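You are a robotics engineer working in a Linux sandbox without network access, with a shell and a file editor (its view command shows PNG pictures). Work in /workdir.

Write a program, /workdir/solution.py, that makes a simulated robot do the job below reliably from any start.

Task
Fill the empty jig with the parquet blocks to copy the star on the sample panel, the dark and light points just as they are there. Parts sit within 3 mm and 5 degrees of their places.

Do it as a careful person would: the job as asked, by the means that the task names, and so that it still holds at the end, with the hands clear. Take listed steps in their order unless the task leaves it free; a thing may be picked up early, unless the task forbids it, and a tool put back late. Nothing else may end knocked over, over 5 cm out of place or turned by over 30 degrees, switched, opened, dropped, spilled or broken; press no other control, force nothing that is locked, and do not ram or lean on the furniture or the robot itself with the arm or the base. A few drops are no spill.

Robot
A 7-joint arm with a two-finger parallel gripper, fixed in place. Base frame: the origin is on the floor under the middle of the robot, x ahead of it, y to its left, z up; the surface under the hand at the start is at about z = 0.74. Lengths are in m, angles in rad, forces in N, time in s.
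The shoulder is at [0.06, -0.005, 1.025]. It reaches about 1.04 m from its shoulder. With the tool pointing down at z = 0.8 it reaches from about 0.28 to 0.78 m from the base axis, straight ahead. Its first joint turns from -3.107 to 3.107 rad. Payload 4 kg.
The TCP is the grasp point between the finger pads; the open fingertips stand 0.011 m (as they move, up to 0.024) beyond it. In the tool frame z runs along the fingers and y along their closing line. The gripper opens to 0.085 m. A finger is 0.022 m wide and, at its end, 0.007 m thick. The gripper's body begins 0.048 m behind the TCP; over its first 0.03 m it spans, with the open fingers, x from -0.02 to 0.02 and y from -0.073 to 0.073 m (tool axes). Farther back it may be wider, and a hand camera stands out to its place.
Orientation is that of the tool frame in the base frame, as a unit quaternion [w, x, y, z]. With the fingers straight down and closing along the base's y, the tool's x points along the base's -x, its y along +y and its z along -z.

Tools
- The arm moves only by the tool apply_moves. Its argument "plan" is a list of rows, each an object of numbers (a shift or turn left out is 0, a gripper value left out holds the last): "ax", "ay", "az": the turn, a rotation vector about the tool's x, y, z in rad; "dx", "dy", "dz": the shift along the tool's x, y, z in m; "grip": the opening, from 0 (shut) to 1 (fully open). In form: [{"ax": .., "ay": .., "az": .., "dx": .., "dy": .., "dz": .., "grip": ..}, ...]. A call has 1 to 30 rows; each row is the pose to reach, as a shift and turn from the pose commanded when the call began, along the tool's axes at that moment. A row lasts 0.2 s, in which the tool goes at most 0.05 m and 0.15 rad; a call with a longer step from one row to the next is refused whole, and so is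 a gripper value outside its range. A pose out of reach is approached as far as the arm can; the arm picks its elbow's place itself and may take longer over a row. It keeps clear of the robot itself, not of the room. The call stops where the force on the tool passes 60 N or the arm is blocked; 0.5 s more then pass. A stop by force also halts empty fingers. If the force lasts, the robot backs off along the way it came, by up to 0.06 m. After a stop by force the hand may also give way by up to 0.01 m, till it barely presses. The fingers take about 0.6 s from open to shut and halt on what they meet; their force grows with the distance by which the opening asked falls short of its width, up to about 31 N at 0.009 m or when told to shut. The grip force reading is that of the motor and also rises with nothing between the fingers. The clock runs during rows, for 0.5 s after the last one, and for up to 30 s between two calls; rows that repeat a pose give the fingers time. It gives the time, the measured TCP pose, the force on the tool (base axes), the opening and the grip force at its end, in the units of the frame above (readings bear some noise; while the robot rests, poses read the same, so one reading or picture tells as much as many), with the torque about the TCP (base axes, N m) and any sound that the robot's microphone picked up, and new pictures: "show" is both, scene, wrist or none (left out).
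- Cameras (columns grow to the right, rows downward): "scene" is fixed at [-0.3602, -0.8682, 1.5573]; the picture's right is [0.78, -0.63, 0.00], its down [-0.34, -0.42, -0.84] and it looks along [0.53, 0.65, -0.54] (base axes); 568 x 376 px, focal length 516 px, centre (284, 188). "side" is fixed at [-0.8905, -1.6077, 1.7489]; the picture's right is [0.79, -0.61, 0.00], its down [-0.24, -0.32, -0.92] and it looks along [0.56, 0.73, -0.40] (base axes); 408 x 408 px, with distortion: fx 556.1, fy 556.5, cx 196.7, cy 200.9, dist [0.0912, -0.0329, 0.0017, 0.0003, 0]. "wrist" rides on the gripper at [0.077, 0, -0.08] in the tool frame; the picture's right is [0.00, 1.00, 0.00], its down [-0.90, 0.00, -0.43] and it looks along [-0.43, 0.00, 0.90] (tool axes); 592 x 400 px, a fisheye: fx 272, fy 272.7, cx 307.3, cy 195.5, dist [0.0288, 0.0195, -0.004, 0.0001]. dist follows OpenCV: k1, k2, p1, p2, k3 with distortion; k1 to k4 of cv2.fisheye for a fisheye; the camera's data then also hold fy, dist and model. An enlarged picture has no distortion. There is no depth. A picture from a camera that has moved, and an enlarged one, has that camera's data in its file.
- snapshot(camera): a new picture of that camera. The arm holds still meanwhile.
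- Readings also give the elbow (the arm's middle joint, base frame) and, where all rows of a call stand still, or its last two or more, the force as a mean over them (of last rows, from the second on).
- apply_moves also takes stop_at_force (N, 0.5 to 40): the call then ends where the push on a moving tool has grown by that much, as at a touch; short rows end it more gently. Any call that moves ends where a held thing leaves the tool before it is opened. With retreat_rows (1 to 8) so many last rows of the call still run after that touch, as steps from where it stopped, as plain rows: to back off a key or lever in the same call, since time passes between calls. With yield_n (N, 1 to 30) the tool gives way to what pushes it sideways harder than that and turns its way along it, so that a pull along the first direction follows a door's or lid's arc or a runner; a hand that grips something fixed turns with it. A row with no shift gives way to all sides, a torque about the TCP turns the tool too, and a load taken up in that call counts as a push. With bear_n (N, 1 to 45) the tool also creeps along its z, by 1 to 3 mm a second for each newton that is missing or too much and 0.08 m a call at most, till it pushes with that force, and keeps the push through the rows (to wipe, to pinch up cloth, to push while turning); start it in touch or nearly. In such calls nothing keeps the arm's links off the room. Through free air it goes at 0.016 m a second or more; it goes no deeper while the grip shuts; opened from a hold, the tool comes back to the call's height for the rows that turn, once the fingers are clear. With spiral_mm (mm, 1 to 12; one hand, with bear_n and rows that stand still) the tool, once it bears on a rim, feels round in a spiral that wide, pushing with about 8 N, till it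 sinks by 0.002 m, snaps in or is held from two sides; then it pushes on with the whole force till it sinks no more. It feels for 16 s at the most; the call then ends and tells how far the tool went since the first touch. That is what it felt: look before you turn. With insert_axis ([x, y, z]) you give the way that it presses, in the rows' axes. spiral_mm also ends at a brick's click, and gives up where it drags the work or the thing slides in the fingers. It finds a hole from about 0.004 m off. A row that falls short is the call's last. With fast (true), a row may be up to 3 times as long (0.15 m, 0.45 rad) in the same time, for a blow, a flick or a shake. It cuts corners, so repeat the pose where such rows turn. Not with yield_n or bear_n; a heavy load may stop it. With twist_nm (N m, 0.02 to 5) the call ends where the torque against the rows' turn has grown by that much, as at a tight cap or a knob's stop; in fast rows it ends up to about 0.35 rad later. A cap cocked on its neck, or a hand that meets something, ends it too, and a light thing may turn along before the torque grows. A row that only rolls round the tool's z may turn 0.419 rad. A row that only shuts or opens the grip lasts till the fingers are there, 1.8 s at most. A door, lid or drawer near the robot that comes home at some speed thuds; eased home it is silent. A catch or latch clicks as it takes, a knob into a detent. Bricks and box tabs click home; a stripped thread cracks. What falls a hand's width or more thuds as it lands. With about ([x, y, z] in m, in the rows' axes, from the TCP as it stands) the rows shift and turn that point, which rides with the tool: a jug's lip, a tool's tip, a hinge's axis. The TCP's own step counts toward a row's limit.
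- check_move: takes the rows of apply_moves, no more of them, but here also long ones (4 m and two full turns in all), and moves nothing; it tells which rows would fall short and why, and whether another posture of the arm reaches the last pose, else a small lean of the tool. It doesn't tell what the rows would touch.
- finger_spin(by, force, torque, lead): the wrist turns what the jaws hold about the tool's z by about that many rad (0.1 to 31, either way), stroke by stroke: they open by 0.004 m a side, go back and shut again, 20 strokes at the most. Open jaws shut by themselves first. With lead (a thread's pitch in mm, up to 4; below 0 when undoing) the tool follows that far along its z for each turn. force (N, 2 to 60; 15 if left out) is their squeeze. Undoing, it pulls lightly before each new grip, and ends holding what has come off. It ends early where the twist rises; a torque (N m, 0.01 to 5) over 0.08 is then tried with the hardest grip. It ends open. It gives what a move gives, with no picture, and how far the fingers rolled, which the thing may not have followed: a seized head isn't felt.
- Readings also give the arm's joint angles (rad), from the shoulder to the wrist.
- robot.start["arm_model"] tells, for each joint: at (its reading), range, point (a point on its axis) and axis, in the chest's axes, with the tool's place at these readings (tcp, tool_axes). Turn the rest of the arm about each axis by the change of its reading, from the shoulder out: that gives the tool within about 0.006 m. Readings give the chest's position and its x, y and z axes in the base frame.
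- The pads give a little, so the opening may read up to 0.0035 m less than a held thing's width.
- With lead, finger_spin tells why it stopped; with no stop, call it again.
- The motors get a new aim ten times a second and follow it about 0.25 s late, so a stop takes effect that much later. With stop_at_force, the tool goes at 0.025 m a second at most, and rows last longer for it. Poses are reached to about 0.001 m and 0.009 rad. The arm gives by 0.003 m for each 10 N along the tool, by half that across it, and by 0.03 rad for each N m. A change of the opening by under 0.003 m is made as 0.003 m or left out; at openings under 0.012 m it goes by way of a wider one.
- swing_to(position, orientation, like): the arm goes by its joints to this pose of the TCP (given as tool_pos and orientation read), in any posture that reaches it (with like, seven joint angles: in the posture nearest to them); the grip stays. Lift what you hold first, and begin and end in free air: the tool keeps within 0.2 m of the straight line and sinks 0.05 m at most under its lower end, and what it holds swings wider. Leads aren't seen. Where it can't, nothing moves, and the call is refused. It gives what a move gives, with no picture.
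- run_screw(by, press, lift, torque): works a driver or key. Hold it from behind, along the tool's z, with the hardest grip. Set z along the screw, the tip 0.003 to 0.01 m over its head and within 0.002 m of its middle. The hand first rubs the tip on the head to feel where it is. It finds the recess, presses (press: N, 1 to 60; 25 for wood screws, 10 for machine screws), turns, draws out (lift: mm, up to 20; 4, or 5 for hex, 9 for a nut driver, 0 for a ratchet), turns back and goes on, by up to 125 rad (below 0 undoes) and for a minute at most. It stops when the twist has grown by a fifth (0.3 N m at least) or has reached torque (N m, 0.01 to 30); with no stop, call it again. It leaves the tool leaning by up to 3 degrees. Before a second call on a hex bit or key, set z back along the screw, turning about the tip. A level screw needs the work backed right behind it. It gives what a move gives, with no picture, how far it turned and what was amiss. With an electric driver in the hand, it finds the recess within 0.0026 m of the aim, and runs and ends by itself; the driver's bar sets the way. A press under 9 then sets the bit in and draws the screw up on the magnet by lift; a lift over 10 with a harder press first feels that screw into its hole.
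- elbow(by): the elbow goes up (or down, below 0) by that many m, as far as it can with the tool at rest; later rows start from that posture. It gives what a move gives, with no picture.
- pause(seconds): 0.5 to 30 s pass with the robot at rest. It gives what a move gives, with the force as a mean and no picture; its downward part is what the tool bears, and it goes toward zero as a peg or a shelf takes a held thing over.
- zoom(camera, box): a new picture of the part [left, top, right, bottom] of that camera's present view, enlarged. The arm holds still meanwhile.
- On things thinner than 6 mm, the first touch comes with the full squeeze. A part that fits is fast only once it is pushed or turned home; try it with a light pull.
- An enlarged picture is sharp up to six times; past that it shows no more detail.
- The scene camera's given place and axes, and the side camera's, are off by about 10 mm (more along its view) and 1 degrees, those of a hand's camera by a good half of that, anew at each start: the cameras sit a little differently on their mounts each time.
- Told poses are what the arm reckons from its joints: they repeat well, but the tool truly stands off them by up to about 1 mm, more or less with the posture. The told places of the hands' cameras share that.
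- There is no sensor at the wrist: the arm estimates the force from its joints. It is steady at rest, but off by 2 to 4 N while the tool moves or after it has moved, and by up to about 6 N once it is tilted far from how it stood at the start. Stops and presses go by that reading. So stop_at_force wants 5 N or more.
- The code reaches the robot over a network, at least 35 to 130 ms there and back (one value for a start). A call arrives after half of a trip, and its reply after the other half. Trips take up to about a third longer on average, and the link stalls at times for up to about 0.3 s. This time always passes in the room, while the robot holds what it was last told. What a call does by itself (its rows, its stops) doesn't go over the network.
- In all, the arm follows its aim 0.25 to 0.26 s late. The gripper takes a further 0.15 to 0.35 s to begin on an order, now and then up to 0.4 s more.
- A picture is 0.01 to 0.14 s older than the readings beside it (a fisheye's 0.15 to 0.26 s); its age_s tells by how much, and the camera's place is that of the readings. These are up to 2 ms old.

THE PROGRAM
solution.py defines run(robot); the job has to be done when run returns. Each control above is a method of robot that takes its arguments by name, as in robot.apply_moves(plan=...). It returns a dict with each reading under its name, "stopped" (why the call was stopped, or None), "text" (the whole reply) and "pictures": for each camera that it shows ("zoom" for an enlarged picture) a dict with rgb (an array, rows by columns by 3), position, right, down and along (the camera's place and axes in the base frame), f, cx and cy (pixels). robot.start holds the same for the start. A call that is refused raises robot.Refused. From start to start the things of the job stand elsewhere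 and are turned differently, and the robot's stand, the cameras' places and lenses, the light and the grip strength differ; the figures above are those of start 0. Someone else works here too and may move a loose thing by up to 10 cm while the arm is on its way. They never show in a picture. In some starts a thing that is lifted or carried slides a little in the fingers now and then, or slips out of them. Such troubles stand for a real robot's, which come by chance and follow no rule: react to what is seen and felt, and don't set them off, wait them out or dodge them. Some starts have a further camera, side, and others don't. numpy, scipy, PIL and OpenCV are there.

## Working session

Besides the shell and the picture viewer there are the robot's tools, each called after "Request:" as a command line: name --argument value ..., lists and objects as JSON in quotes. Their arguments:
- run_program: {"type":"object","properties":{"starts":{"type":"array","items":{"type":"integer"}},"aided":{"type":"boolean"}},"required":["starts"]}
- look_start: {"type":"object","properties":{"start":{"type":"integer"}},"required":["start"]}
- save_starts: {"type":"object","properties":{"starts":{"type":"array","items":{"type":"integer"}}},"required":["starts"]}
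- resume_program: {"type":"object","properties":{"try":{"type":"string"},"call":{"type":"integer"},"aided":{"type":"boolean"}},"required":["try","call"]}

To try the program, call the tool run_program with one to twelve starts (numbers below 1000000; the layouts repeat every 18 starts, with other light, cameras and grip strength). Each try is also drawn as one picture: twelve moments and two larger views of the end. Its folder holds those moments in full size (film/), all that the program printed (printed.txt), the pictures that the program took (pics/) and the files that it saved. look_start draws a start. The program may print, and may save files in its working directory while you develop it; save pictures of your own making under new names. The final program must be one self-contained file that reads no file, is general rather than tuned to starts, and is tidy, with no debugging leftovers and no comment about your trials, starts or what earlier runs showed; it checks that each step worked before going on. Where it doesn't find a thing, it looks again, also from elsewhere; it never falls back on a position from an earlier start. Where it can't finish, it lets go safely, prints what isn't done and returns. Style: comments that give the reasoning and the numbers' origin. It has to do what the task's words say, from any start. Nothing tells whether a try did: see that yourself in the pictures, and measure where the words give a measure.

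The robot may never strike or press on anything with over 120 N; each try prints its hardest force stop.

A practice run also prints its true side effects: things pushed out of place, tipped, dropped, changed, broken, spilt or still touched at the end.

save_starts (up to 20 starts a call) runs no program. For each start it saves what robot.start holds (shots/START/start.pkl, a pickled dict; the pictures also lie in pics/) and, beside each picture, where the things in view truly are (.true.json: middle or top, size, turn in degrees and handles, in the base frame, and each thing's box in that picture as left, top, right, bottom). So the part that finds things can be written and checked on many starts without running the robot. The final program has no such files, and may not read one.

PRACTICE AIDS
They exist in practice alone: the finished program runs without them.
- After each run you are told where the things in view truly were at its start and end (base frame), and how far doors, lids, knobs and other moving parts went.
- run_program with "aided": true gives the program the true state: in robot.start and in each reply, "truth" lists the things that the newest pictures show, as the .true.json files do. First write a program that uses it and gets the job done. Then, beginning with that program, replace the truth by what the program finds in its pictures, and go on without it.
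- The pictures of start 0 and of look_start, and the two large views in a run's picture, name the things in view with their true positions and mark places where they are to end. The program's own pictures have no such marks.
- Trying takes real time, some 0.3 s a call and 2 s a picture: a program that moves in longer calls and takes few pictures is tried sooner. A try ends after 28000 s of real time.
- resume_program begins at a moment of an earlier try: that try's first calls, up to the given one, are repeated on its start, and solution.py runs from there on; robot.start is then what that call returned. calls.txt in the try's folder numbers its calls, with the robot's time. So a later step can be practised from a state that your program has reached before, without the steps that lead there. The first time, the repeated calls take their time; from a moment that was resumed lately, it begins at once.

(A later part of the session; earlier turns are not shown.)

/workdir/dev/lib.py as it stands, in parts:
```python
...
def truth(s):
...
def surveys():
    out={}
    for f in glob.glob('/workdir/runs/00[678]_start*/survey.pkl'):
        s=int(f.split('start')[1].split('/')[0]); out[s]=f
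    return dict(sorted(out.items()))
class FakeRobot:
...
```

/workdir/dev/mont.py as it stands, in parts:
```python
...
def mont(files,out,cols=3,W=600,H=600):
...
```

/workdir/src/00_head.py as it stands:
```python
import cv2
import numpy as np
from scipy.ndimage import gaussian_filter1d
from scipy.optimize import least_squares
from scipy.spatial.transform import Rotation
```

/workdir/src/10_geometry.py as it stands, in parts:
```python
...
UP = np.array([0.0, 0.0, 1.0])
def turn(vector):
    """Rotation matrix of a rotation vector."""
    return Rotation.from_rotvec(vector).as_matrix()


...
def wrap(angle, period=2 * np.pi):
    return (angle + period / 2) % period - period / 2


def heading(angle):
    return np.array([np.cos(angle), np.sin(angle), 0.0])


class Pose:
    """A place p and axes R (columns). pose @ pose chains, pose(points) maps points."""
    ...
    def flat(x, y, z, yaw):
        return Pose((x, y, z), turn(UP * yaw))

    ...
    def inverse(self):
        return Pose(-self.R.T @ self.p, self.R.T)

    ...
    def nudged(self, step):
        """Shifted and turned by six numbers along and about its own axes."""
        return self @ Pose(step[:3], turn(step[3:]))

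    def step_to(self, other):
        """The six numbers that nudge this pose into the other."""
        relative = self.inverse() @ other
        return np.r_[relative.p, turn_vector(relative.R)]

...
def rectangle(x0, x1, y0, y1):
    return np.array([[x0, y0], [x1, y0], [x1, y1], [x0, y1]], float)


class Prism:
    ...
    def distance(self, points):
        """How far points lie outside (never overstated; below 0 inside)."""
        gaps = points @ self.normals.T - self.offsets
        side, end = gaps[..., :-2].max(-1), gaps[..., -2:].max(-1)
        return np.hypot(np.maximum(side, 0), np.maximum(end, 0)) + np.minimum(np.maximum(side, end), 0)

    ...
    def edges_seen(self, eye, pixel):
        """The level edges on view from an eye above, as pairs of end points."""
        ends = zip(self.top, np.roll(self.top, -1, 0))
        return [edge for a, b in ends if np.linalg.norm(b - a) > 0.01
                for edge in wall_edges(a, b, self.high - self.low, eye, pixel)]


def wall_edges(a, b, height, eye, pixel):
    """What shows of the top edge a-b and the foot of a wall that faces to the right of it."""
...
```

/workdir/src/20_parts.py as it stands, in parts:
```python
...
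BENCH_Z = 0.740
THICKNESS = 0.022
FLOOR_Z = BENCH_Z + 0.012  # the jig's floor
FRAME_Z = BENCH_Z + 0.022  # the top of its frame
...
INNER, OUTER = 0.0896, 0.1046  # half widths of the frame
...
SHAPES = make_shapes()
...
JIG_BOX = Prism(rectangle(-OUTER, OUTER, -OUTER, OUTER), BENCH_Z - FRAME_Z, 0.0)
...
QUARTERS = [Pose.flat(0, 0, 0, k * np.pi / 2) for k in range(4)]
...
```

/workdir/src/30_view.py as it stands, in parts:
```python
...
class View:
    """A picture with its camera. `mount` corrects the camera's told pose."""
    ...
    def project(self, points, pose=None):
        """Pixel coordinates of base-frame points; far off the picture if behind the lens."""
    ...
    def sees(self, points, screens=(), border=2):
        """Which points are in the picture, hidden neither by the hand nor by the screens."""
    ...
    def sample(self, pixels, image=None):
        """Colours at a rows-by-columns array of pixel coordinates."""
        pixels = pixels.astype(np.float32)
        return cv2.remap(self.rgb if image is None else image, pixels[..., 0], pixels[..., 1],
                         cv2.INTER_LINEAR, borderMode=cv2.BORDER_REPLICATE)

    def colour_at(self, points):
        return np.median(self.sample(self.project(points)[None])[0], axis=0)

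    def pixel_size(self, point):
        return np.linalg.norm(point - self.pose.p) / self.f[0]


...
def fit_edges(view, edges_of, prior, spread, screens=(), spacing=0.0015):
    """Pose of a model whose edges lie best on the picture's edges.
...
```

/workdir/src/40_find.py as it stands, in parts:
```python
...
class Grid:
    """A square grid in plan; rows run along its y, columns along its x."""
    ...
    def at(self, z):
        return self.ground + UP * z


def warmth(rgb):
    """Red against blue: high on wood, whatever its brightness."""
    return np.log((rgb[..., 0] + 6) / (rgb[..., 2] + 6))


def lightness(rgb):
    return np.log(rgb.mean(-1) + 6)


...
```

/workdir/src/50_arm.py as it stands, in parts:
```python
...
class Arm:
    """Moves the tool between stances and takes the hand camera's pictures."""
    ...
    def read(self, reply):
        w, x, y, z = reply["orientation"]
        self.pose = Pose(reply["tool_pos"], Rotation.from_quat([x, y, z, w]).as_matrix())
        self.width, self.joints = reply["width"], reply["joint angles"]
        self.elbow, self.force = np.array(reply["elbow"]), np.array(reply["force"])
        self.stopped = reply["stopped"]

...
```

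View /workdir/view/m.png

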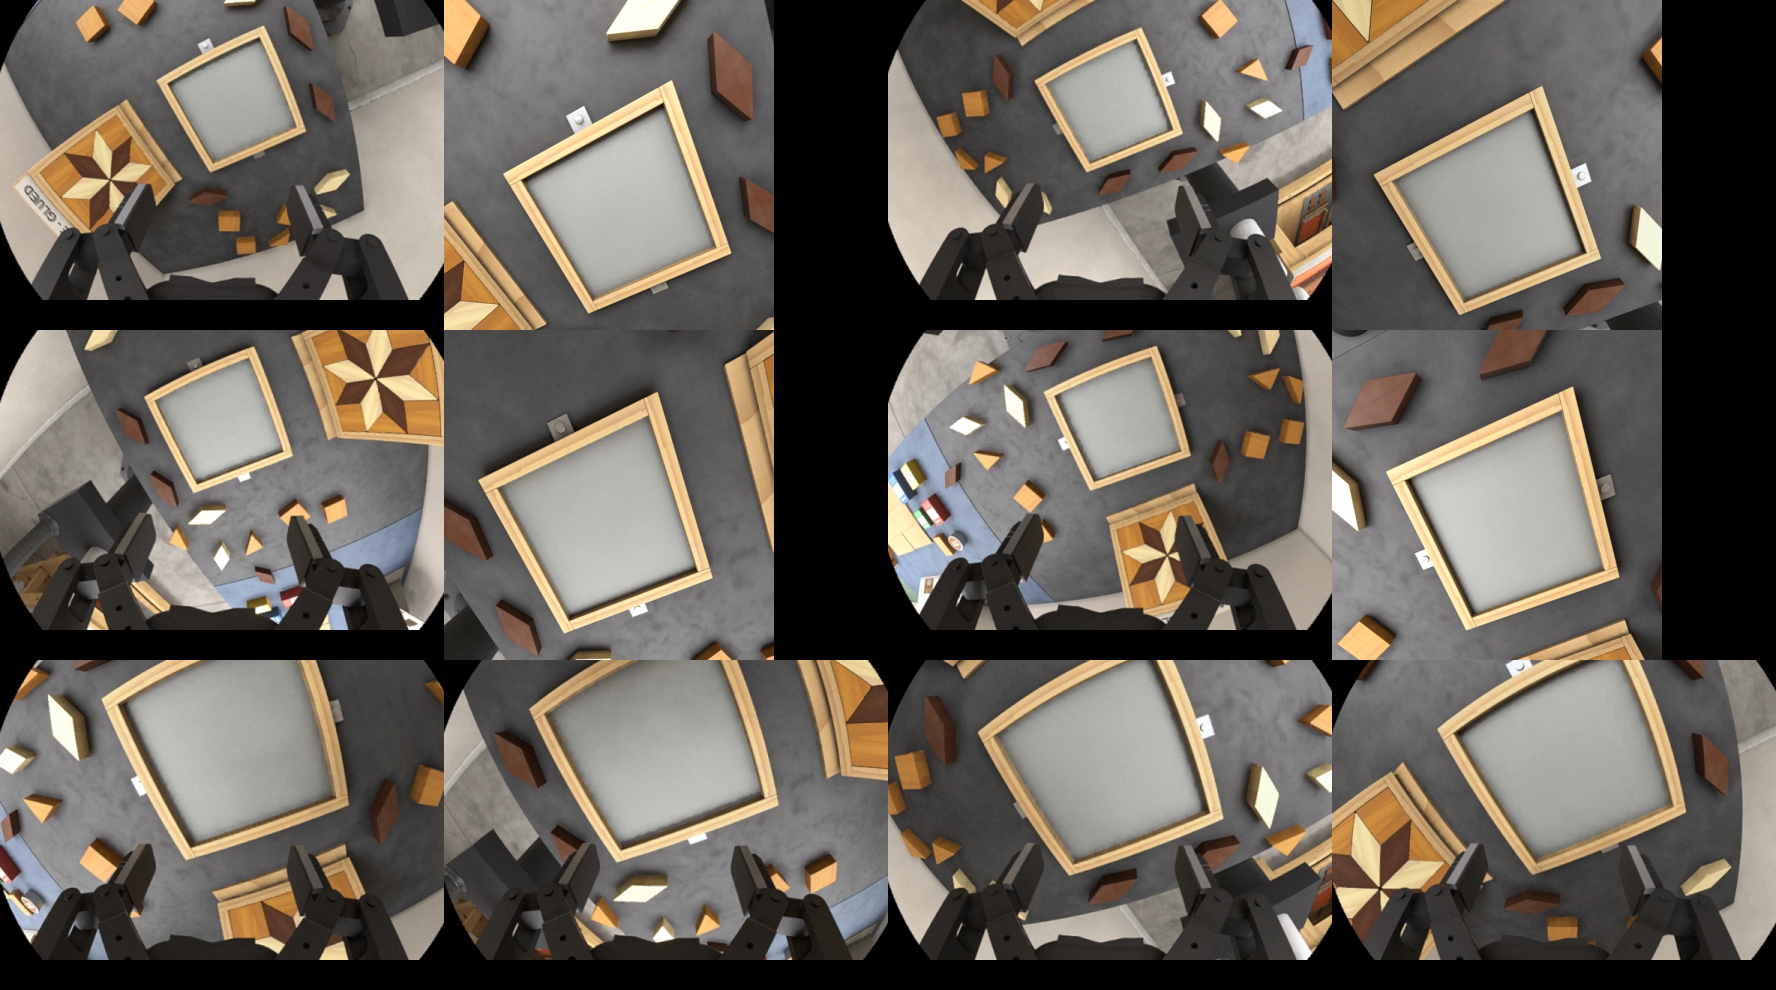

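```bash
cd /workdir && cat >> src/40_find.py <<'EOF'
def jig_edges(eye, pixel):
    rim = np.c_[rectangle(-INNER, INNER, -INNER, INNER), np.zeros(4)]
    inside = [edge for a, b in zip(rim, np.roll(rim, 1, 0)) for edge in wall_edges(a, b, FRAME_Z - FLOOR_Z, eye, pixel)]
    return JIG_BOX.edges_seen(eye, pixel) + inside


def calibrate(views, jig):
    """The hand camera's mount and the jig's pose that agree best with pictures from all round."""
    mount, corners = Pose(), JIG_BOX.top
    # The first spread covers the rough pose and the camera's told error (10 mm, 1 degree).
    for shift, tilt, spin in ((0.02, 0.0, 0.09), (0.008, 0.02, 0.02), (0.003, 0.01, 0.008)):
        sightings = []
        for view in views:
            view.pose = view.told @ mount
            seen, quality = fit_edges(view, jig_edges, jig, (shift, shift, shift / 2, tilt, tilt, spin), spacing=0.003)
            if quality > 0.5:
                sightings.append((view, view.project(seen(corners))))
        if len(sightings) < 3:
            raise Trouble("the jig could not be measured")

        def misses(x):
            placed, camera = jig.nudged(np.r_[x[:2], 0, 0, 0, x[2]])(corners), Pose().nudged(x[3:])
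            errors = [(view.project(placed, view.told @ camera) - pixels) * view.pixel_size(jig.p) for view, pixels in sightings]
            return np.r_[np.ravel(errors) / 0.0005, x[3:6] / 0.006, x[6:] / 0.012]

        x = least_squares(misses, np.zeros(9), loss="soft_l1", x_scale=0.001).x
        jig, mount = jig.nudged(np.r_[x[:2], 0, 0, 0, x[2]]), Pose().nudged(x[3:])
    for view in views:
        view.pose = view.told @ mount
    return mount, jig, np.abs(misses(np.r_[0,0,0,x[3:]])[:-6]).mean()*0.5


EOF
cat > dev/t_cal.py <<'EOF'
exec(open('dev/lib.py').read())
class Trouble(Exception): pass
def load(s):
    st,(p,yaw),log=pickle.load(open(surveys()[s],'rb'))
    arm=Arm(FakeRobot(st)); return st,arm,Pose.flat(*p,yaw),log
if __name__=='__main__':
  cal={}
  for s in surveys():
    st,arm,jig,log=load(s)
    o=[]
    for tags in (('high',),('high','low'),('high','low','zoom')):
        t=time.time()
        vs=[arm.view(l[1]) for l in log if l[0] in tags and l[0]!='zoom']
        if 'zoom' in tags:
            hs=[l for l in log if l[0]=='high']
            for h,l in zip(hs,[l for l in log if l[0]=='zoom']):
                vs.append(View(l[1]))
                if s==1: print(np.round(arm.view(h[1]).told.step_to(vs[-1].told),3))
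            vs=vs[:8]
        m,j,e=calibrate(vs,jig)
        o.append(f'{np.round(Pose().step_to(m)*1e3,1)} {np.round(j.p[:2]*1e3,1)} {np.degrees(j.yaw):.2f} e={e:.2f} t={time.time()-t:.1f}')
    cal[s]=(m.p,m.R,j.p,j.R)
    print(s,*o[:2],sep='\n   ')
  pickle.dump(cal,open('dev/cal.pkl','wb'))
EOF
python3 dev/t_cal.py
```

```text
[ 0. -0. -0. -0. -0.  0.]
[ 0. -0. -0. -0.  0. -0.]
[ 0. -0.  0. -0.  0. -0.]
[-0.  0. -0. -0.  0. -0.]
1
   [-1.4 -4.2  8.3 -1.7 -6.9 -2.1] [214.4 511.7] 44.77 e=0.16 t=1.5
   [-1.1 -4.8  9.2 -2.6 -7.3 -4.2] [214.4 511.6] 44.84 e=0.22 t=3.6
2
   [ 0.5  2.  -1.9  0.8  6.4  3.3] [462.1 160.3] -0.47 e=0.09 t=1.5
   [-0.7  2.9 -1.   3.7 10.6 -1.1] [462.1 160.2] -0.20 e=0.20 t=4.3
3
   [-4.5  3.6 -3.  -4.4 -0.8  0.5] [561.7 259.2] 0.18 e=0.19 t=1.2
   [-5.   4.2 -2.  -2.3  1.3 -3. ] [562.  259.3] 0.35 e=0.35 t=3.3
4
   [ 4.7  1.2  2.2 -0.9 -0.4 -0.9] [464.3 209.7] -0.63 e=0.19 t=0.9
   [ 5.3  0.9  3.1 -0.9 -2.1 -0.8] [464.3 209.6] -0.71 e=0.32 t=2.7
5
   [ 6.2 -0.1 -9.7  7.6 -2.8 -3.7] [563.5 209.5] -0.24 e=0.14 t=1.1
   [ 6.6  0.9 -8.6 11.  -3.8 -4.2] [563.5 209.4] -0.14 e=0.24 t=2.8
6
   [  2.9  -2.  -11.1   4.2   4.    0.8] [ 546.8 -179. ] 45.04 e=0.10 t=0.9
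   [  2.9  -1.9 -10.    4.9   4.3  -0.1] [ 546.7 -179. ] 45.18 e=0.24 t=2.8
7
   [-0.2 -5.6  0.6 -1.2  3.6  1. ] [319.8 475.8] 45.08 e=0.17 t=1.7
   [-0.2 -6.1  1.5 -1.8  3.6  1.5] [319.6 475.7] 45.02 e=0.27 t=3.9
9
   [-0.8  0.9 -6.9 -2.   6.4  3.2] [461.1 263.1] 45.15 e=0.08 t=1.5
   [-1.4 -0.  -5.8 -3.6  8.3  1.9] [461.2 263.2] 45.21 e=0.28 t=4.1
10
   [-3.6 -2.1 -0.3 -1.  -4.1 -0.7] [320.2 404.5] 44.65 e=0.12 t=1.8
   [-4.1 -2.2  0.7 -0.5 -1.4 -5.9] [320.3 404.6] 44.96 e=0.24 t=4.1
11
   [ 1.6  3.  -6.5  1.7 -1.6 -0.5] [461.8 264.1] 45.50 e=0.12 t=1.2
   [ 2.4  3.5 -5.6  3.5 -4.5  2.6] [461.8 264.2] 45.23 e=0.19 t=3.9
12
   [ 0.9  5.6  4.  -0.1 -2.3 -1. ] [514.  209.7] 0.20 e=0.09 t=1.3
   [ 1.1  6.5  5.4  3.2 -2.1 -2.9] [513.9 209.7] 0.28 e=0.24 t=3.9
13
   [  2.7  -3.3 -18.3   0.3   8.1  -0.7] [286.4 440.3] 44.51 e=0.37 t=1.5
   [  2.3  -3.2 -17.4   1.2   9.5  -2.1] [286.2 440.6] 44.61 e=0.34 t=4.3
14
   [ 2.2  1.8 -3.9  3.1  0.1 -1. ] [614.  159.5] -0.55 e=0.13 t=1.4
   [ 1.6  3.2 -2.4  7.6  2.8 -6.3] [613.8 159.4] -0.14 e=0.26 t=3.6
15
   [ 0.9 -1.3 -9.4 -0.1  1.   0.9] [463.3 146.5] 0.30 e=0.85 t=1.8
   [ 0.9 -0.9 -8.2 -0.  -0.6 -0.3] [463.5 145.6] 0.30 e=0.23 t=4.6
16
   [-4.7 -1.3 -0.4  0.1 -2.4 -0.1] [511.5 258.9] -0.18 e=0.14 t=1.5
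   [-5.4 -1.9  0.6 -0.5  0.4 -4.1] [511.7 258.9] 0.07 e=0.26 t=4.1
17
   [ 2.3  0.1 -0.7 -3.7  8.4  3. ] [461.1 264.3] 45.12 e=0.19 t=1.6
   [ 1.5 -0.9  0.3 -5.6 10.8  2.1] [461.3 264.2] 45.17 e=0.26 t=3.3
18
   [1.9 0.8 0.5 1.2 4.9 0.1] [463.5   9.9] 0.38 e=0.14 t=1.7
   [3.  1.1 1.3 2.6 1.2 3.4] [463.6   9.7] 0.09 e=0.28 t=4.4
20
   [ 8.6  1.6 -7.7  2.5 -7.9 -4.1] [465.2 159.1] -0.09 e=0.19 t=1.5
   [  9.9   2.4  -6.8   4.6 -11.3  -4. ] [464.9 159.4] -0.11 e=0.52 t=3.9
26
   [-1.2 -0.2  6.7  1.8  4.8  2.5] [412.9 259.9] -0.30 e=0.17 t=1.2
   [-2.4 -0.2  7.9  2.5  8.2  2.3] [412.9 259.9] -0.27 e=0.28 t=3.3
```

```bash
cd /workdir && cat > dev/t_col.py <<'EOF'
exec(open('dev/t_cal.py').read().split("if __name__")[0])
cal=pickle.load(open('dev/cal.pkl','rb'))
def setup(s):
    st,arm,jig,log=load(s); c=cal[s]; arm.mount=Pose(c[0],c[1]); jig=Pose(c[2],c[3])
    return st,arm,jig,log,[arm.view(l[1]) for l in log if l[0]=='high']
if __name__=='__main__':
  for s in surveys():
    st,arm,jig,log,vs=setup(s)
    out={}; casts=[]
    for v in vs:
        ring=jig(np.array([[0.125*np.cos(a)/max(abs(np.cos(a)),abs(np.sin(a))),0.125*np.sin(a)/max(abs(np.cos(a)),abs(np.sin(a))),-0.022] for a in np.linspace(0,6.28,60)]))
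        mat=v.colour_at(ring); fl=v.colour_at(jig(np.c_[rectangle(-.05,.05,-.05,.05),np.full(4,-.01)])); casts.append((warmth(mat),warmth(fl),mat.mean()))
        for k,p in truth(s):
            pts=p(SHAPES[k].prism.top*0.3)
            if v.sees(pts,border=5).all():
                c=v.colour_at(pts); out.setdefault(k,[]).append((warmth(c)-warmth(mat),lightness(c)-lightness(mat)))
    casts=np.array(casts)
    print(s,np.round(casts[:,0],2),np.round(casts[:,1].mean(),2),casts[:,2].round(),*[f'{k[:2]} w{np.percentile(np.array(o)[:,0],[0,50,100]).round(2)} l{np.percentile(np.array(o)[:,1],[0,50,100]).round(1)}' for k,o in sorted(out.items()) if k!='triangle'])
EOF
python3 dev/t_col.py
```

```text
1 [-0.17 -0.18 -0.16 -0.18] -0.17 [82. 82. 78. 75.] da w[0.36 0.62 0.66] l[-0.3 -0.1  0.2] li w[0.01 0.09 0.41] l[0.7 1.  1.1] sq w[0.56 1.03 1.07] l[0.3 0.4 0.8]
2 [0.02 0.01 0.03 0.02] 0.01 [81. 90. 83. 75.] da w[0.26 0.38 0.62] l[-0.3  0.2  0.4] li w[0.   0.07 0.28] l[0.8 1.  1. ] sq w[0.73 1.02 1.04] l[0.3 0.4 0.8]
3 [0.12 0.08 0.08 0.15] 0.08 [84. 92. 80. 80.] da w[0.27 0.45 0.63] l[-0.3  0.1  0.4] li w[-0.08  0.08  0.39] l[0.7 0.9 1.1] sq w[0.6  0.87 1.07] l[0.3 0.6 0.8]
4 [0.15 0.13 0.14 0.16] 0.12 [82. 88. 77. 83.] da w[0.29 0.61 0.64] l[-0.3 -0.1  0.4] li w[-0.04  0.09  0.36] l[0.7 0.9 1. ] sq w[0.49 0.72 1.04] l[0.3 0.6 0.8]
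5 [0.02 0.02 0.01 0.01] 0.02 [79. 86. 96. 88.] da w[0.36 0.6  0.65] l[-0.3  0.   0.4] li w[-0.01  0.02  0.35] l[0.9 1.  1. ] sq w[0.58 1.04 1.07] l[0.2 0.4 0.8]
6 [-0.07 -0.06 -0.07 -0.06] -0.06 [84. 83. 87. 86.] da w[0.28 0.42 0.63] l[-0.2  0.2  0.4] li w[0.03 0.25 0.41] l[0.7 0.9 1.1] sq w[0.62 0.92 1.06] l[0.2 0.6 0.8]
7 [0.02 0.02 0.02 0.01] 0.02 [86. 93. 82. 81.] da w[0.28 0.5  0.62] l[-0.4  0.1  0.4] li w[-0.02  0.05  0.4 ] l[0.7 1.  1. ] sq w[0.67 1.03 1.06] l[0.3 0.5 0.8]
9 [0.02 0.02 0.03 0.02] 0.04 [93. 92. 80. 92.] da w[0.34 0.49 0.62] l[-0.3  0.1  0.2] li w[-0.    0.19  0.39] l[0.7 0.9 1.1] sq w[0.7  0.91 1.07] l[0.2 0.5 0.7]
10 [0.   0.02 0.02 0.02] 0.03 [89. 93. 83. 78.] da w[0.29 0.62 0.65] l[-0.3 -0.1  0.4] li w[0.03 0.18 0.38] l[0.8 0.9 1.1] sq w[0.71 1.04 1.08] l[0.2 0.4 0.8]
11 [0.08 0.03 0.05 0.07] 0.02 [92. 83. 88. 80.] da w[0.22 0.33 0.6 ] l[-0.4  0.3  0.4] li w[0.01 0.16 0.35] l[0.8 0.9 1. ] sq w[0.51 0.89 1.01] l[0.4 0.6 0.8]
12 [0.06 0.03 0.02 0.07] 0.03 [90. 89. 84. 87.] da w[0.37 0.52 0.61] l[-0.4  0.1  0.1] li w[-0.06  0.04  0.4 ] l[0.6 1.  1. ] sq w[0.47 0.93 1.05] l[0.3 0.5 0.8]
13 [ 0.01 -0.03 -0.04 -0.04] -0.02 [91. 90. 80. 85.] da w[0.23 0.61 0.65] l[-0.3 -0.1  0.4] li w[-0.01  0.04  0.42] l[0.6 1.  1.1] sq w[0.59 0.95 1.08] l[0.3 0.7 0.8]
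14 [0.07 0.08 0.09 0.06] 0.06 [79. 78. 81. 73.] da w[0.29 0.6  0.64] l[-0.3 -0.1  0.4] li w[0.   0.1  0.36] l[0.8 1.  1.1] sq w[0.71 1.04 1.1 ] l[0.3 0.4 0.8]
15 [0.03 0.02 0.01 0.04] 0.01 [95. 88. 89. 93.] da w[0.29 0.37 0.63] l[-0.5  0.2  0.3] li w[-0.02  0.08  0.24] l[0.8 0.9 1. ] sq w[0.65 0.74 1.06] l[0.1 0.6 0.7]
16 [0.04 0.03 0.05 0.04] 0.05 [92. 95. 92. 81.] da w[0.31 0.6  0.64] l[-0.3 -0.   0.3] li w[-0.03  0.13  0.37] l[0.8 1.  1. ] sq w[0.46 1.04 1.08] l[0.3 0.6 0.8]
17 [-0.04 -0.05 -0.05 -0.05] -0.03 [85. 74. 64. 80.] da w[0.27 0.44 0.66] l[-0.2  0.2  0.4] li w[0.06 0.25 0.41] l[0.6 0.9 1.1] sq w[0.66 1.06 1.07] l[0.3 0.5 0.8]
18 [-0.01 -0.    0.02  0.  ] 0.01 [97. 85. 73. 77.] da w[0.42 0.58 0.64] l[-0.3  0.   0.3] li w[0.01 0.1  0.38] l[0.9 1.  1.1] sq w[0.71 0.94 1.05] l[0.2 0.5 0.8]
20 [-0.02 -0.02 -0.04 -0.02] -0.02 [74. 72. 82. 92.] da w[0.28 0.44 0.63] l[-0.3  0.1  0.4] li w[-0.    0.08  0.29] l[0.9 1.  1.1] sq w[0.68 0.93 1.07] l[0.3 0.6 0.7]
26 [-0.04 -0.04 -0.04 -0.03] -0.03 [71. 77. 71. 66.] da w[0.33 0.39 0.62] l[-0.3  0.3  0.4] li w[0.05 0.25 0.39] l[0.9 1.  1.1] sq w[0.76 0.81 1.02] l[0.3 0.7 0.7]
```

```bash
cd /workdir && python3 - <<'EOF'
import re
s=open('src/40_find.py').read()
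s=s.replace("    return mount, jig, np.abs(misses(np.r_[0,0,0,x[3:]])[:-6]).mean()*0.5\n","    return mount, jig\n")
s+='''def ramp(value, low, high):
    return np.clip((value - low) / (high - low), 0, 1)


class Block:
    def __init__(self, kind, pose):
        self.kind, self.pose, self.shape = kind, pose, SHAPES[kind]
        self.solid = (self.shape.prism, pose)


def footprints(views, grid, top):
    """How surely wood stands on each cell, up to the height `top`.

    A block's image, cast on the planes of its top and its foot, overlaps just in its footprint.
    """
    total, count = 0.0, 0.0
    for view in views:
        planes = [grid.at(top - depth) for depth in (0.001, THICKNESS - 0.001)]
        seen = view.sees(planes[0]) & view.sees(planes[1])
        if not seen.any():
            continue
        colours = [view.sample(view.project(plane)) for plane in planes]
        light, blue = lightness(colours[1]), warmth(colours[1]) < -0.2
        light[blue | ~seen] = np.percentile(light[seen], 30)
        coarse = cv2.resize(light, None, fx=grid.cell / 0.015, fy=grid.cell / 0.015, interpolation=cv2.INTER_AREA)
        mat = cv2.resize(median_filter(coarse, 9), light.shape[::-1])
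        # Oak and walnut are warmer than the grey mat; maple may bleach out, but is far lighter.
        wood = [np.maximum(ramp(warmth(rgb), 0.10, 0.22), ramp(lightness(rgb) - mat, 0.35, 0.55) * (warmth(rgb) > -0.2))
                for rgb in colours]
        weight = seen / np.linalg.norm(planes[0] - view.pose.p, axis=2) ** 2
        total, count = total + weight * np.minimum(*wood), count + weight
    return ((total + 0.004) / (count + 0.01)).astype(np.float32)


def outline_matches(image, grid, kind, top):
    """(score, pose) wherever the outline is filled with wood and a band round it is not."""
    shape = SHAPES[kind]
    stencil = Grid((0, 0), shape.radius + 0.008, grid.cell).at(-THICKNESS / 2)
    best, best_yaw = np.full(image.shape, -1, np.float32), np.zeros(image.shape)
    for yaw in np.arange(0, shape.period - 0.01, np.pi / 24):
        outside = shape.prism.distance(stencil @ turn(UP * yaw))
        inside, band = outside < -0.001, (outside > 0.001) & (outside < 0.007)
        score = cv2.filter2D(image, -1, (inside / inside.sum() - band / band.sum()).astype(np.float32))
        best_yaw[score > best] = yaw
        best = np.maximum(best, score)
    peaks = (best > 0.45) & (best == cv2.dilate(best, np.ones((7, 7))))
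    return [(best[i, j], Pose.flat(*grid.ground[i, j, :2], top, grid.frame.yaw + best_yaw[i, j])) for i, j in np.argwhere(peaks)]


def wood_of(views, block):
    """Oak, light or dark, by the colour of a block's top and of what lies round it."""
    top = block.pose(block.shape.prism.top * 0.4)
    around = block.pose(np.array([heading(k) * (block.shape.radius + 0.025) for k in np.arange(0, 6.2, 0.4)]))
    votes = []
    for view in views:
        if view.sees(top).all():
            colour = view.colour_at(top)
            mat = np.percentile(lightness(view.sample(view.project(around)[None])), 40)
            votes.append((warmth(colour), lightness(colour) - mat))
    return np.mean(votes, 0) if votes else None


def find_blocks(views, grid, top=BENCH_Z + THICKNESS):
    image = footprints(views, grid, top)
    matches = [(score, Block(kind, pose)) for kind in ("square", "triangle", "dark")
               for score, pose in outline_matches(image, grid, kind, top)]
    blocks = []
    for score, block in sorted(matches, key=lambda match: -match[0]):
        if all(np.linalg.norm(block.pose.p - other.pose.p) > 0.03 for other in blocks):
            block.score = score
            blocks.append(block)
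    return blocks, image


'''
open('src/40_find.py','w').write(s)
s=open('src/00_head.py').read().replace('import gaussian_filter1d','import gaussian_filter1d, median_filter'); open('src/00_head.py','w').write(s)
EOF
cat > dev/t_blk.py <<'EOF'
exec(open('dev/t_col.py').read().split("if __name__=='__main__':\n  for")[0])
def balanced(vs,jig):
    fl=np.mean([v.colour_at(jig(np.c_[rectangle(-.05,.05,-.05,.05),np.full(4,-.01)])) for v in vs],0)
    for v in vs: v.rgb=(v.rgb*(fl.mean()/fl)).astype(np.float32)
if __name__=='__main__':
  ims=[]
  for s in [int(a) for a in sys.argv[1:]] or surveys():
    st,arm,jig,log,vs=setup(s); balanced(vs,jig)
    t=time.time(); g=Grid(jig.p,0.7,0.0025,jig.yaw)
    bl,im=find_blocks(vs,g); T=truth(s); good=[];bad=[]; used=set()
    im=cv2.cvtColor((im*255).astype(np.uint8),cv2.COLOR_GRAY2BGR)
    for b in bl:
        d=[np.linalg.norm((b.pose.p-p.p)[:2]) for k,p in T]; i=int(np.argmin(d)); k=T[i][0]
        ok=d[i]<0.012 and SHAPES[k] is b.shape
        c=wood_of(vs,b)
        if ok: used.add(i); good.append((b.score,d[i]*1e3,abs(np.degrees(wrap(b.pose.yaw-T[i][1].yaw,b.shape.period)))))
        else: bad.append(f'{b.kind[:2]}{b.score:.2f}')
        u=g.frame.inverse()(b.pose(b.shape.prism.top))[:,:2]/g.cell+g.middle
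        cv2.polylines(im,[u.round().astype(np.int32)],True,(0,255,0) if ok else (0,0,255))
    good=np.array(good)
    print(s,len(T),len(used),'lowscores',np.sort(good[:,0])[:3].round(2),'maxerr',good[:,1:].max(0).round(1),'false',bad[:6],len(bad),round(time.time()-t,1))
    ims.append(im)
  mont(ims[:6],'view/m.png',3,560,560)
EOF
python3 dev/t_blk.py
```

```text
1 16 11 lowscores [0.6  0.75 0.76] maxerr [  9.9 138.2] false ['tr0.79', 'da0.74', 'tr0.74', 'tr0.73', 'tr0.70', 'tr0.69'] 45 4.5
2 16 11 lowscores [0.56 0.65 0.7 ] maxerr [ 11.2 138.3] false ['tr0.79', 'tr0.74', 'tr0.72', 'tr0.71', 'tr0.71', 'tr0.62'] 48 4.1
3 16 8 lowscores [0.74 0.74 0.74] maxerr [  8.8 137.9] false ['tr0.75', 'tr0.74', 'tr0.73', 'tr0.73', 'tr0.72', 'tr0.69'] 47 4.0
4 16 9 lowscores [0.73 0.74 0.76] maxerr [  9.4 136.8] false ['tr0.78', 'tr0.77', 'tr0.77', 'tr0.77', 'tr0.70', 'tr0.69'] 45 3.9
5 16 11 lowscores [0.74 0.75 0.77] maxerr [ 10.2 140.9] false ['tr0.79', 'tr0.69', 'tr0.66', 'tr0.62', 'tr0.62', 'tr0.61'] 49 3.8
6 16 12 lowscores [0.56 0.66 0.77] maxerr [ 11.  132.8] false ['tr0.82', 'tr0.77', 'tr0.76', 'tr0.76', 'da0.67', 'tr0.61'] 50 3.9
7 16 10 lowscores [0.62 0.62 0.71] maxerr [ 11.4 142. ] false ['tr0.78', 'tr0.71', 'tr0.71', 'tr0.71', 'tr0.70', 'da0.69'] 49 3.9
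9 16 11 lowscores [0.65 0.72 0.76] maxerr [ 10.4 139.2] false ['tr0.79', 'tr0.76', 'tr0.75', 'tr0.71', 'tr0.70', 'tr0.63'] 36 3.7
10 16 10 lowscores [0.7  0.75 0.77] maxerr [ 10.5 141. ] false ['tr0.81', 'tr0.78', 'tr0.77', 'tr0.75', 'tr0.75', 'tr0.74'] 50 3.0
11 16 10 lowscores [0.66 0.73 0.74] maxerr [ 11.4 138.8] false ['tr0.76', 'tr0.75', 'tr0.71', 'tr0.69', 'tr0.69', 'tr0.68'] 39 2.8
12 16 11 lowscores [0.65 0.67 0.69] maxerr [  9.7 137.2] false ['tr0.72', 'tr0.69', 'da0.64', 'tr0.63', 'tr0.61', 'tr0.60'] 41 2.8
13 16 10 lowscores [0.61 0.72 0.74] maxerr [6.9 5.4] false ['tr0.77', 'tr0.76', 'tr0.74', 'tr0.74', 'tr0.74', 'tr0.74'] 41 2.9
14 16 11 lowscores [0.61 0.69 0.76] maxerr [ 10.5 139.1] false ['tr0.73', 'tr0.73', 'tr0.72', 'tr0.65', 'tr0.63', 'tr0.62'] 47 2.8
15 16 10 lowscores [0.61 0.61 0.69] maxerr [ 10.8 136.3] false ['tr0.77', 'tr0.75', 'tr0.72', 'da0.66', 'tr0.66', 'da0.64'] 41 2.9
16 16 11 lowscores [0.61 0.64 0.65] maxerr [  8.2 138.9] false ['tr0.79', 'tr0.73', 'tr0.72', 'tr0.68', 'tr0.67', 'da0.66'] 46 3.0
17 16 10 lowscores [0.72 0.77 0.77] maxerr [ 10.9 131.3] false ['tr0.78', 'tr0.70', 'tr0.69', 'tr0.68', 'tr0.68', 'tr0.66'] 49 2.9
18 16 12 lowscores [0.62 0.7  0.74] maxerr [ 11.7 138.9] false ['tr0.73', 'tr0.72', 'tr0.71', 'tr0.66', 'da0.65', 'da0.65'] 35 2.8
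20 16 13 lowscores [0.48 0.59 0.71] maxerr [ 11.9 132.9] false ['tr0.74', 'tr0.61', 'tr0.61', 'tr0.61', 'tr0.61', 'da0.61'] 39 2.7
26 16 14 lowscores [0.58 0.63 0.63] maxerr [  9.4 136.8] false ['tr0.77', 'tr0.76', 'tr0.75', 'tr0.64', 'tr0.63', 'tr0.62'] 37 2.8
```

View /workdir/view/m.png

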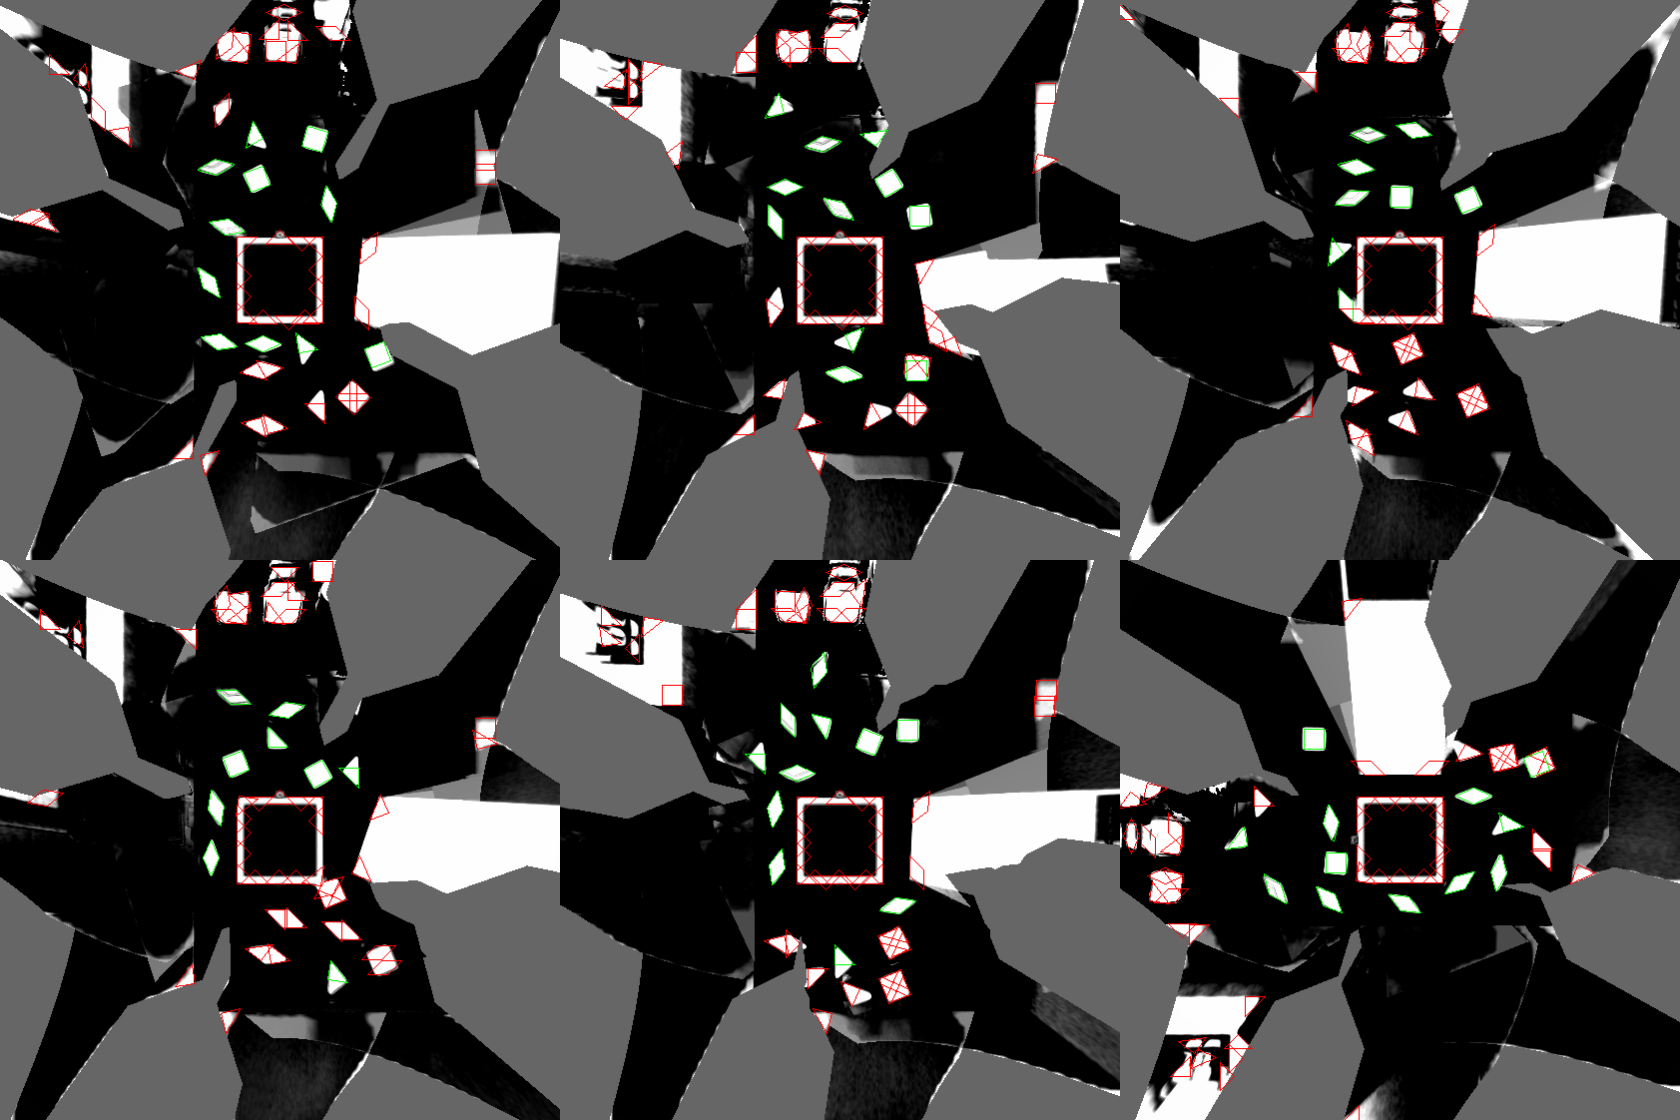

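```bash
cd /workdir && python3 - <<'EOF'
exec(open('dev/t_blk.py').read().split("if __name__=='__main__':\n  ims")[0])
from scipy.signal import fftconvolve
st,arm,jig,log,vs=setup(1); balanced(vs,jig)
g=Grid(jig.p,0.7,0.0025,jig.yaw)
im=footprints(vs,g,0.762); print(im.shape,im.dtype,im.min(),im.max())
shape=SHAPES['square']; stencil = Grid((0, 0), shape.radius + 0.008, g.cell).at(-THICKNESS / 2)
outside = shape.prism.distance(stencil @ turn(UP * 0.3))
inside, band = outside < -0.001, (outside > 0.001) & (outside < 0.007)
k=(inside / inside.sum() - band / band.sum()).astype(np.float32)
a=cv2.filter2D(im,-1,k); b=fftconvolve(im,k[::-1,::-1],'same')
print(k.shape,np.abs(a-b)[40:-40,40:-40].max(1)[::40].round(3))
for k_,p in truth(1):
    u=(g.frame.inverse()(p.p)[:2]/g.cell+g.middle).round().astype(int)
    m=outline_matches(im,g,k_,0.762); d=[np.linalg.norm(q.p-p.p) for s,q in m]; i=np.argmin(d); print(k_,u,round(d[i],4),m[i][0])
EOF
```

```text
(561, 561) float32 0.00011971136 0.99981034
(35, 35) [0. 0. 0. 0. 0. 0. 0. 0. 0. 0. 0. 0. 0.]
dark [219 342] 0.001 0.88888144
light [227 226] 0.0017 0.77255577
dark [209 282] 0.0019 0.91930616
light [261 370] 0.0069 0.692004
dark [263 344] 0.0006 0.8807533
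light [216 167] 0.0013 0.7761132
dark [329 204] 0.0008 0.9614355
light [264 425] 0.0133 0.6329461
triangle [307 348] 0.0099 0.76415783
triangle [254 139] 0.009 0.7734772
triangle [316 406] 0.0066 0.65139
triangle [220 110] 0.0094 0.7386283
square [378 357] 0.0041 0.6040672
square [257 179] 0.0003 0.80254686
square [353 397] 0.0029 0.58562756
square [315 139] 0.0016 0.7492993
```

```bash
cd /workdir && python3 - <<'EOF'
s=open('src/40_find.py').read()
a=s.index("        colours = [view.sample(view.project(plane))"); b=s.index("        weight = seen /")
s=s[:a]+'''        pixels = [view.project(plane) for plane in planes]
        warm, light = warmth(view.rgb), lightness(view.rgb)
        light[warm < -0.2] = np.percentile(view.sample(pixels[1], light)[seen], 30)  # blue is no wood
        ground = view.sample(pixels[1], light)
        ground[~seen] = np.median(ground[seen])
        coarse = cv2.resize(ground, None, fx=grid.cell / 0.015, fy=grid.cell / 0.015, interpolation=cv2.INTER_AREA)
        mat = cv2.resize(median_filter(coarse, 9), ground.shape[::-1])
        # Oak and walnut are warmer than the grey mat (by 0.22 at least), and their blurred edge
        # lies at half their warmth. Maple may bleach out, but is lighter by 0.6 at least.
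        warm /= np.maximum(0.55 * cv2.dilate(warm, np.ones((7, 7))), 0.16)
        wood = [np.maximum(ramp(view.sample(at, warm), 0.7, 1.3), ramp(view.sample(at, light) - mat, 0.35, 0.55))
                for at in pixels]
'''+s[b:]
open('src/40_find.py','w').write(s)
EOF
python3 dev/t_blk.py
```

```text
1 16 15 lowscores [0.61 0.68 0.78] maxerr [5.  4.8] false ['tr0.71', 'tr0.70', 'tr0.63', 'tr0.63', 'tr0.61', 'tr0.58'] 25 3.0
2 16 14 lowscores [0.46 0.62 0.73] maxerr [5.8 9.8] false ['tr0.77', 'tr0.66', 'tr0.64', 'tr0.58', 'tr0.58', 'tr0.57'] 25 2.6
3 16 12 lowscores [0.53 0.76 0.76] maxerr [6.1 6.9] false ['tr0.74', 'tr0.70', 'tr0.68', 'tr0.59', 'tr0.58', 'tr0.57'] 25 2.5
4 16 11 lowscores [0.72 0.75 0.75] maxerr [7.6 3.7] false ['tr0.79', 'tr0.78', 'tr0.71', 'tr0.70', 'tr0.61', 'tr0.60'] 28 2.6
5 16 14 lowscores [0.68 0.68 0.78] maxerr [9.1 3.4] false ['tr0.83', 'tr0.71', 'tr0.66', 'tr0.60', 'sq0.58', 'tr0.58'] 28 2.6
6 16 15 lowscores [0.59 0.6  0.66] maxerr [7.9 6.2] false ['tr0.78', 'tr0.77', 'tr0.64', 'tr0.63', 'tr0.63', 'tr0.58'] 26 2.8
7 16 13 lowscores [0.7  0.71 0.72] maxerr [4.4 8. ] false ['tr0.72', 'tr0.71', 'tr0.68', 'tr0.67', 'tr0.60', 'tr0.60'] 24 2.9
9 16 14 lowscores [0.47 0.61 0.74] maxerr [5.  5.8] false ['tr0.71', 'tr0.71', 'da0.67', 'tr0.65', 'tr0.60', 'sq0.60'] 23 2.6
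10 16 14 lowscores [0.62 0.64 0.66] maxerr [4.7 6. ] false ['tr0.81', 'tr0.78', 'tr0.75', 'tr0.66', 'tr0.59', 'tr0.59'] 22 2.6
11 16 12 lowscores [0.59 0.63 0.81] maxerr [3.4 5.2] false ['tr0.75', 'tr0.74', 'tr0.72', 'tr0.71', 'tr0.63', 'tr0.62'] 20 2.5
12 16 12 lowscores [0.52 0.74 0.83] maxerr [ 6.5 10.7] false ['tr0.75', 'tr0.75', 'tr0.59', 'tr0.58', 'sq0.55', 'da0.55'] 23 2.4
13 16 14 lowscores [0.52 0.52 0.73] maxerr [9.2 5.6] false ['tr0.76', 'tr0.75', 'tr0.75', 'tr0.66', 'sq0.63', 'tr0.59'] 25 2.5
14 16 12 lowscores [0.6  0.66 0.74] maxerr [5.1 5.1] false ['tr0.73', 'sq0.70', 'tr0.61', 'tr0.59', 'tr0.56', 'sq0.56'] 21 2.7
15 16 14 lowscores [0.51 0.62 0.64] maxerr [8.4 7.3] false ['tr0.71', 'tr0.63', 'tr0.59', 'tr0.59', 'tr0.56', 'tr0.55'] 25 2.5
16 16 13 lowscores [0.59 0.62 0.66] maxerr [8.  8.4] false ['tr0.73', 'tr0.68', 'tr0.63', 'tr0.59', 'sq0.58', 'sq0.58'] 26 2.6
17 16 12 lowscores [0.6  0.81 0.83] maxerr [4.2 4.2] false ['tr0.71', 'tr0.71', 'tr0.70', 'tr0.70', 'tr0.68', 'tr0.65'] 25 2.6
18 16 13 lowscores [0.64 0.72 0.81] maxerr [4.4 6.9] false ['tr0.73', 'tr0.73', 'tr0.66', 'tr0.65', 'tr0.57', 'tr0.55'] 14 2.4
20 16 14 lowscores [0.61 0.73 0.81] maxerr [9.8 5.4] false ['sq0.64', 'tr0.63', 'sq0.63', 'tr0.58', 'tr0.58', 'tr0.57'] 24 2.7
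26 16 14 lowscores [0.64 0.67 0.68] maxerr [5.4 3.3] false ['tr0.70', 'tr0.66', 'tr0.58', 'tr0.57', 'sq0.55', 'tr0.55'] 21 3.5
```

```bash
cd /workdir && cat > dev/t_mos.py <<'EOF'
exec(open('dev/t_blk.py').read().split("if __name__=='__main__':\n  ims")[0])
ims=[]
for s in [int(a) for a in sys.argv[1:]]:
    st,arm,jig,log,vs=setup(s); vs.append(arm.view(st['pictures']['wrist'])); balanced(vs[:4],jig)
    yaw=jig.yaw if s%18 not in (6,) else jig.yaw-np.pi/2
    g=Grid(jig.p,0.7,0.0025,yaw); P=g.at(BENCH_Z)
    C=np.array([np.where(v.sees(P)[...,None],v.sample(v.project(P)),np.nan) for v in vs[:4]])
    import warnings; warnings.simplefilter('ignore')
    im=np.nan_to_num(np.nanmedian(C,0)).clip(0,255).astype(np.uint8)[:,:,::-1].copy()
    f=lambda p:tuple((g.frame.inverse()(p)[:2]/g.cell+g.middle).round().astype(int))
    cv2.circle(im,f(arm.shoulder),5,(0,0,255),-1)
    for r in (0.24,0.72): cv2.circle(im,f(arm.shoulder),int(r/g.cell),(0,0,255),1)
    for k,p in truth(s): cv2.circle(im,f(p.p),2,(0,255,0),-1)
    im=np.ascontiguousarray(im.transpose(1,0,2)[::-1,::-1]); cv2.putText(im,str(s),(5,25),0,1,(0,255,0),2)
    ims.append(im)
mont(ims,'view/m.png',3,560,560)
EOF
python3 dev/t_mos.py 1 3 6 9 13 14; python3 - <<'EOF'
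import os; os.chdir('/workdir')
exec(open('dev/t_col.py').read().split("if __name__=='__main__':\n  for")[0])
for s in surveys():
    c=cal[s]; jig=Pose(c[2],c[3])
    if s%18==6: jig=jig@QUARTERS[3]
    P=np.array([jig.inverse()(p.p) for k,p in truth(s)]); sh=np.array([0.06,-0.005,0]); r=np.array([np.linalg.norm((p.p-sh)[:2]) for k,p in truth(s)])
    print(s,np.degrees(jig.yaw).round(),'robot',jig.inverse()(sh)[:2].round(2),'x',P[:,0].min().round(2),P[:,0].max().round(2),'y',P[:,1].min().round(2),P[:,1].max().round(2),'r',np.sort(r)[[0,1,-4,-3,-2,-1]].round(2))
EOF
```

```text
1 45.0 robot [-0.47 -0.26] x -0.18 0.25 y -0.42 0.36 r [0.31 0.36 0.76 0.8  0.85 0.86]
2 -0.0 robot [-0.4  -0.17] x -0.16 0.2 y -0.44 0.35 r [0.24 0.28 0.6  0.7  0.71 0.76]
3 0.0 robot [-0.5  -0.26] x -0.16 0.19 y -0.37 0.4 r [0.39 0.39 0.77 0.78 0.8  0.89]
4 -1.0 robot [-0.4  -0.22] x -0.17 0.25 y -0.36 0.35 r [0.28 0.29 0.63 0.71 0.78 0.83]
5 -0.0 robot [-0.5  -0.22] x -0.21 0.17 y -0.42 0.39 r [0.3  0.37 0.75 0.79 0.81 0.86]
6 -45.0 robot [-0.47 -0.22] x -0.16 0.25 y -0.4 0.35 r [0.32 0.36 0.72 0.78 0.82 0.87]
7 45.0 robot [-0.52 -0.16] x -0.19 0.2 y -0.35 0.37 r [0.38 0.39 0.72 0.72 0.83 0.84]
9 45.0 robot [-0.47  0.1 ] x -0.19 0.25 y -0.42 0.37 r [0.37 0.4  0.7  0.71 0.77 0.77]
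10 45.0 robot [-0.47 -0.11] x -0.19 0.21 y -0.37 0.35 r [0.3  0.35 0.66 0.73 0.74 0.76]
11 45.0 robot [-0.47  0.1 ] x -0.18 0.19 y -0.31 0.36 r [0.33 0.34 0.62 0.65 0.72 0.72]
12 0.0 robot [-0.46 -0.21] x -0.16 0.28 y -0.4 0.39 r [0.32 0.34 0.66 0.74 0.76 0.81]
13 45.0 robot [-0.47 -0.16] x -0.16 0.23 y -0.42 0.39 r [0.32 0.35 0.71 0.71 0.74 0.81]
14 -0.0 robot [-0.55 -0.17] x -0.15 0.24 y -0.4 0.38 r [0.41 0.41 0.72 0.76 0.81 0.86]
15 0.0 robot [-0.4  -0.15] x -0.17 0.2 y -0.42 0.4 r [0.24 0.32 0.63 0.7  0.72 0.76]
16 0.0 robot [-0.45 -0.26] x -0.18 0.24 y -0.36 0.38 r [0.34 0.34 0.66 0.71 0.79 0.81]
17 45.0 robot [-0.47  0.09] x -0.16 0.27 y -0.43 0.33 r [0.31 0.35 0.67 0.73 0.76 0.76]
18 0.0 robot [-0.4  -0.01] x -0.16 0.26 y -0.42 0.36 r [0.25 0.35 0.64 0.65 0.69 0.71]
20 -0.0 robot [-0.4  -0.17] x -0.16 0.2 y -0.44 0.35 r [0.24 0.28 0.6  0.7  0.71 0.76]
26 -0.0 robot [-0.35 -0.27] x -0.17 0.26 y -0.36 0.36 r [0.19 0.21 0.66 0.67 0.73 0.83]
```

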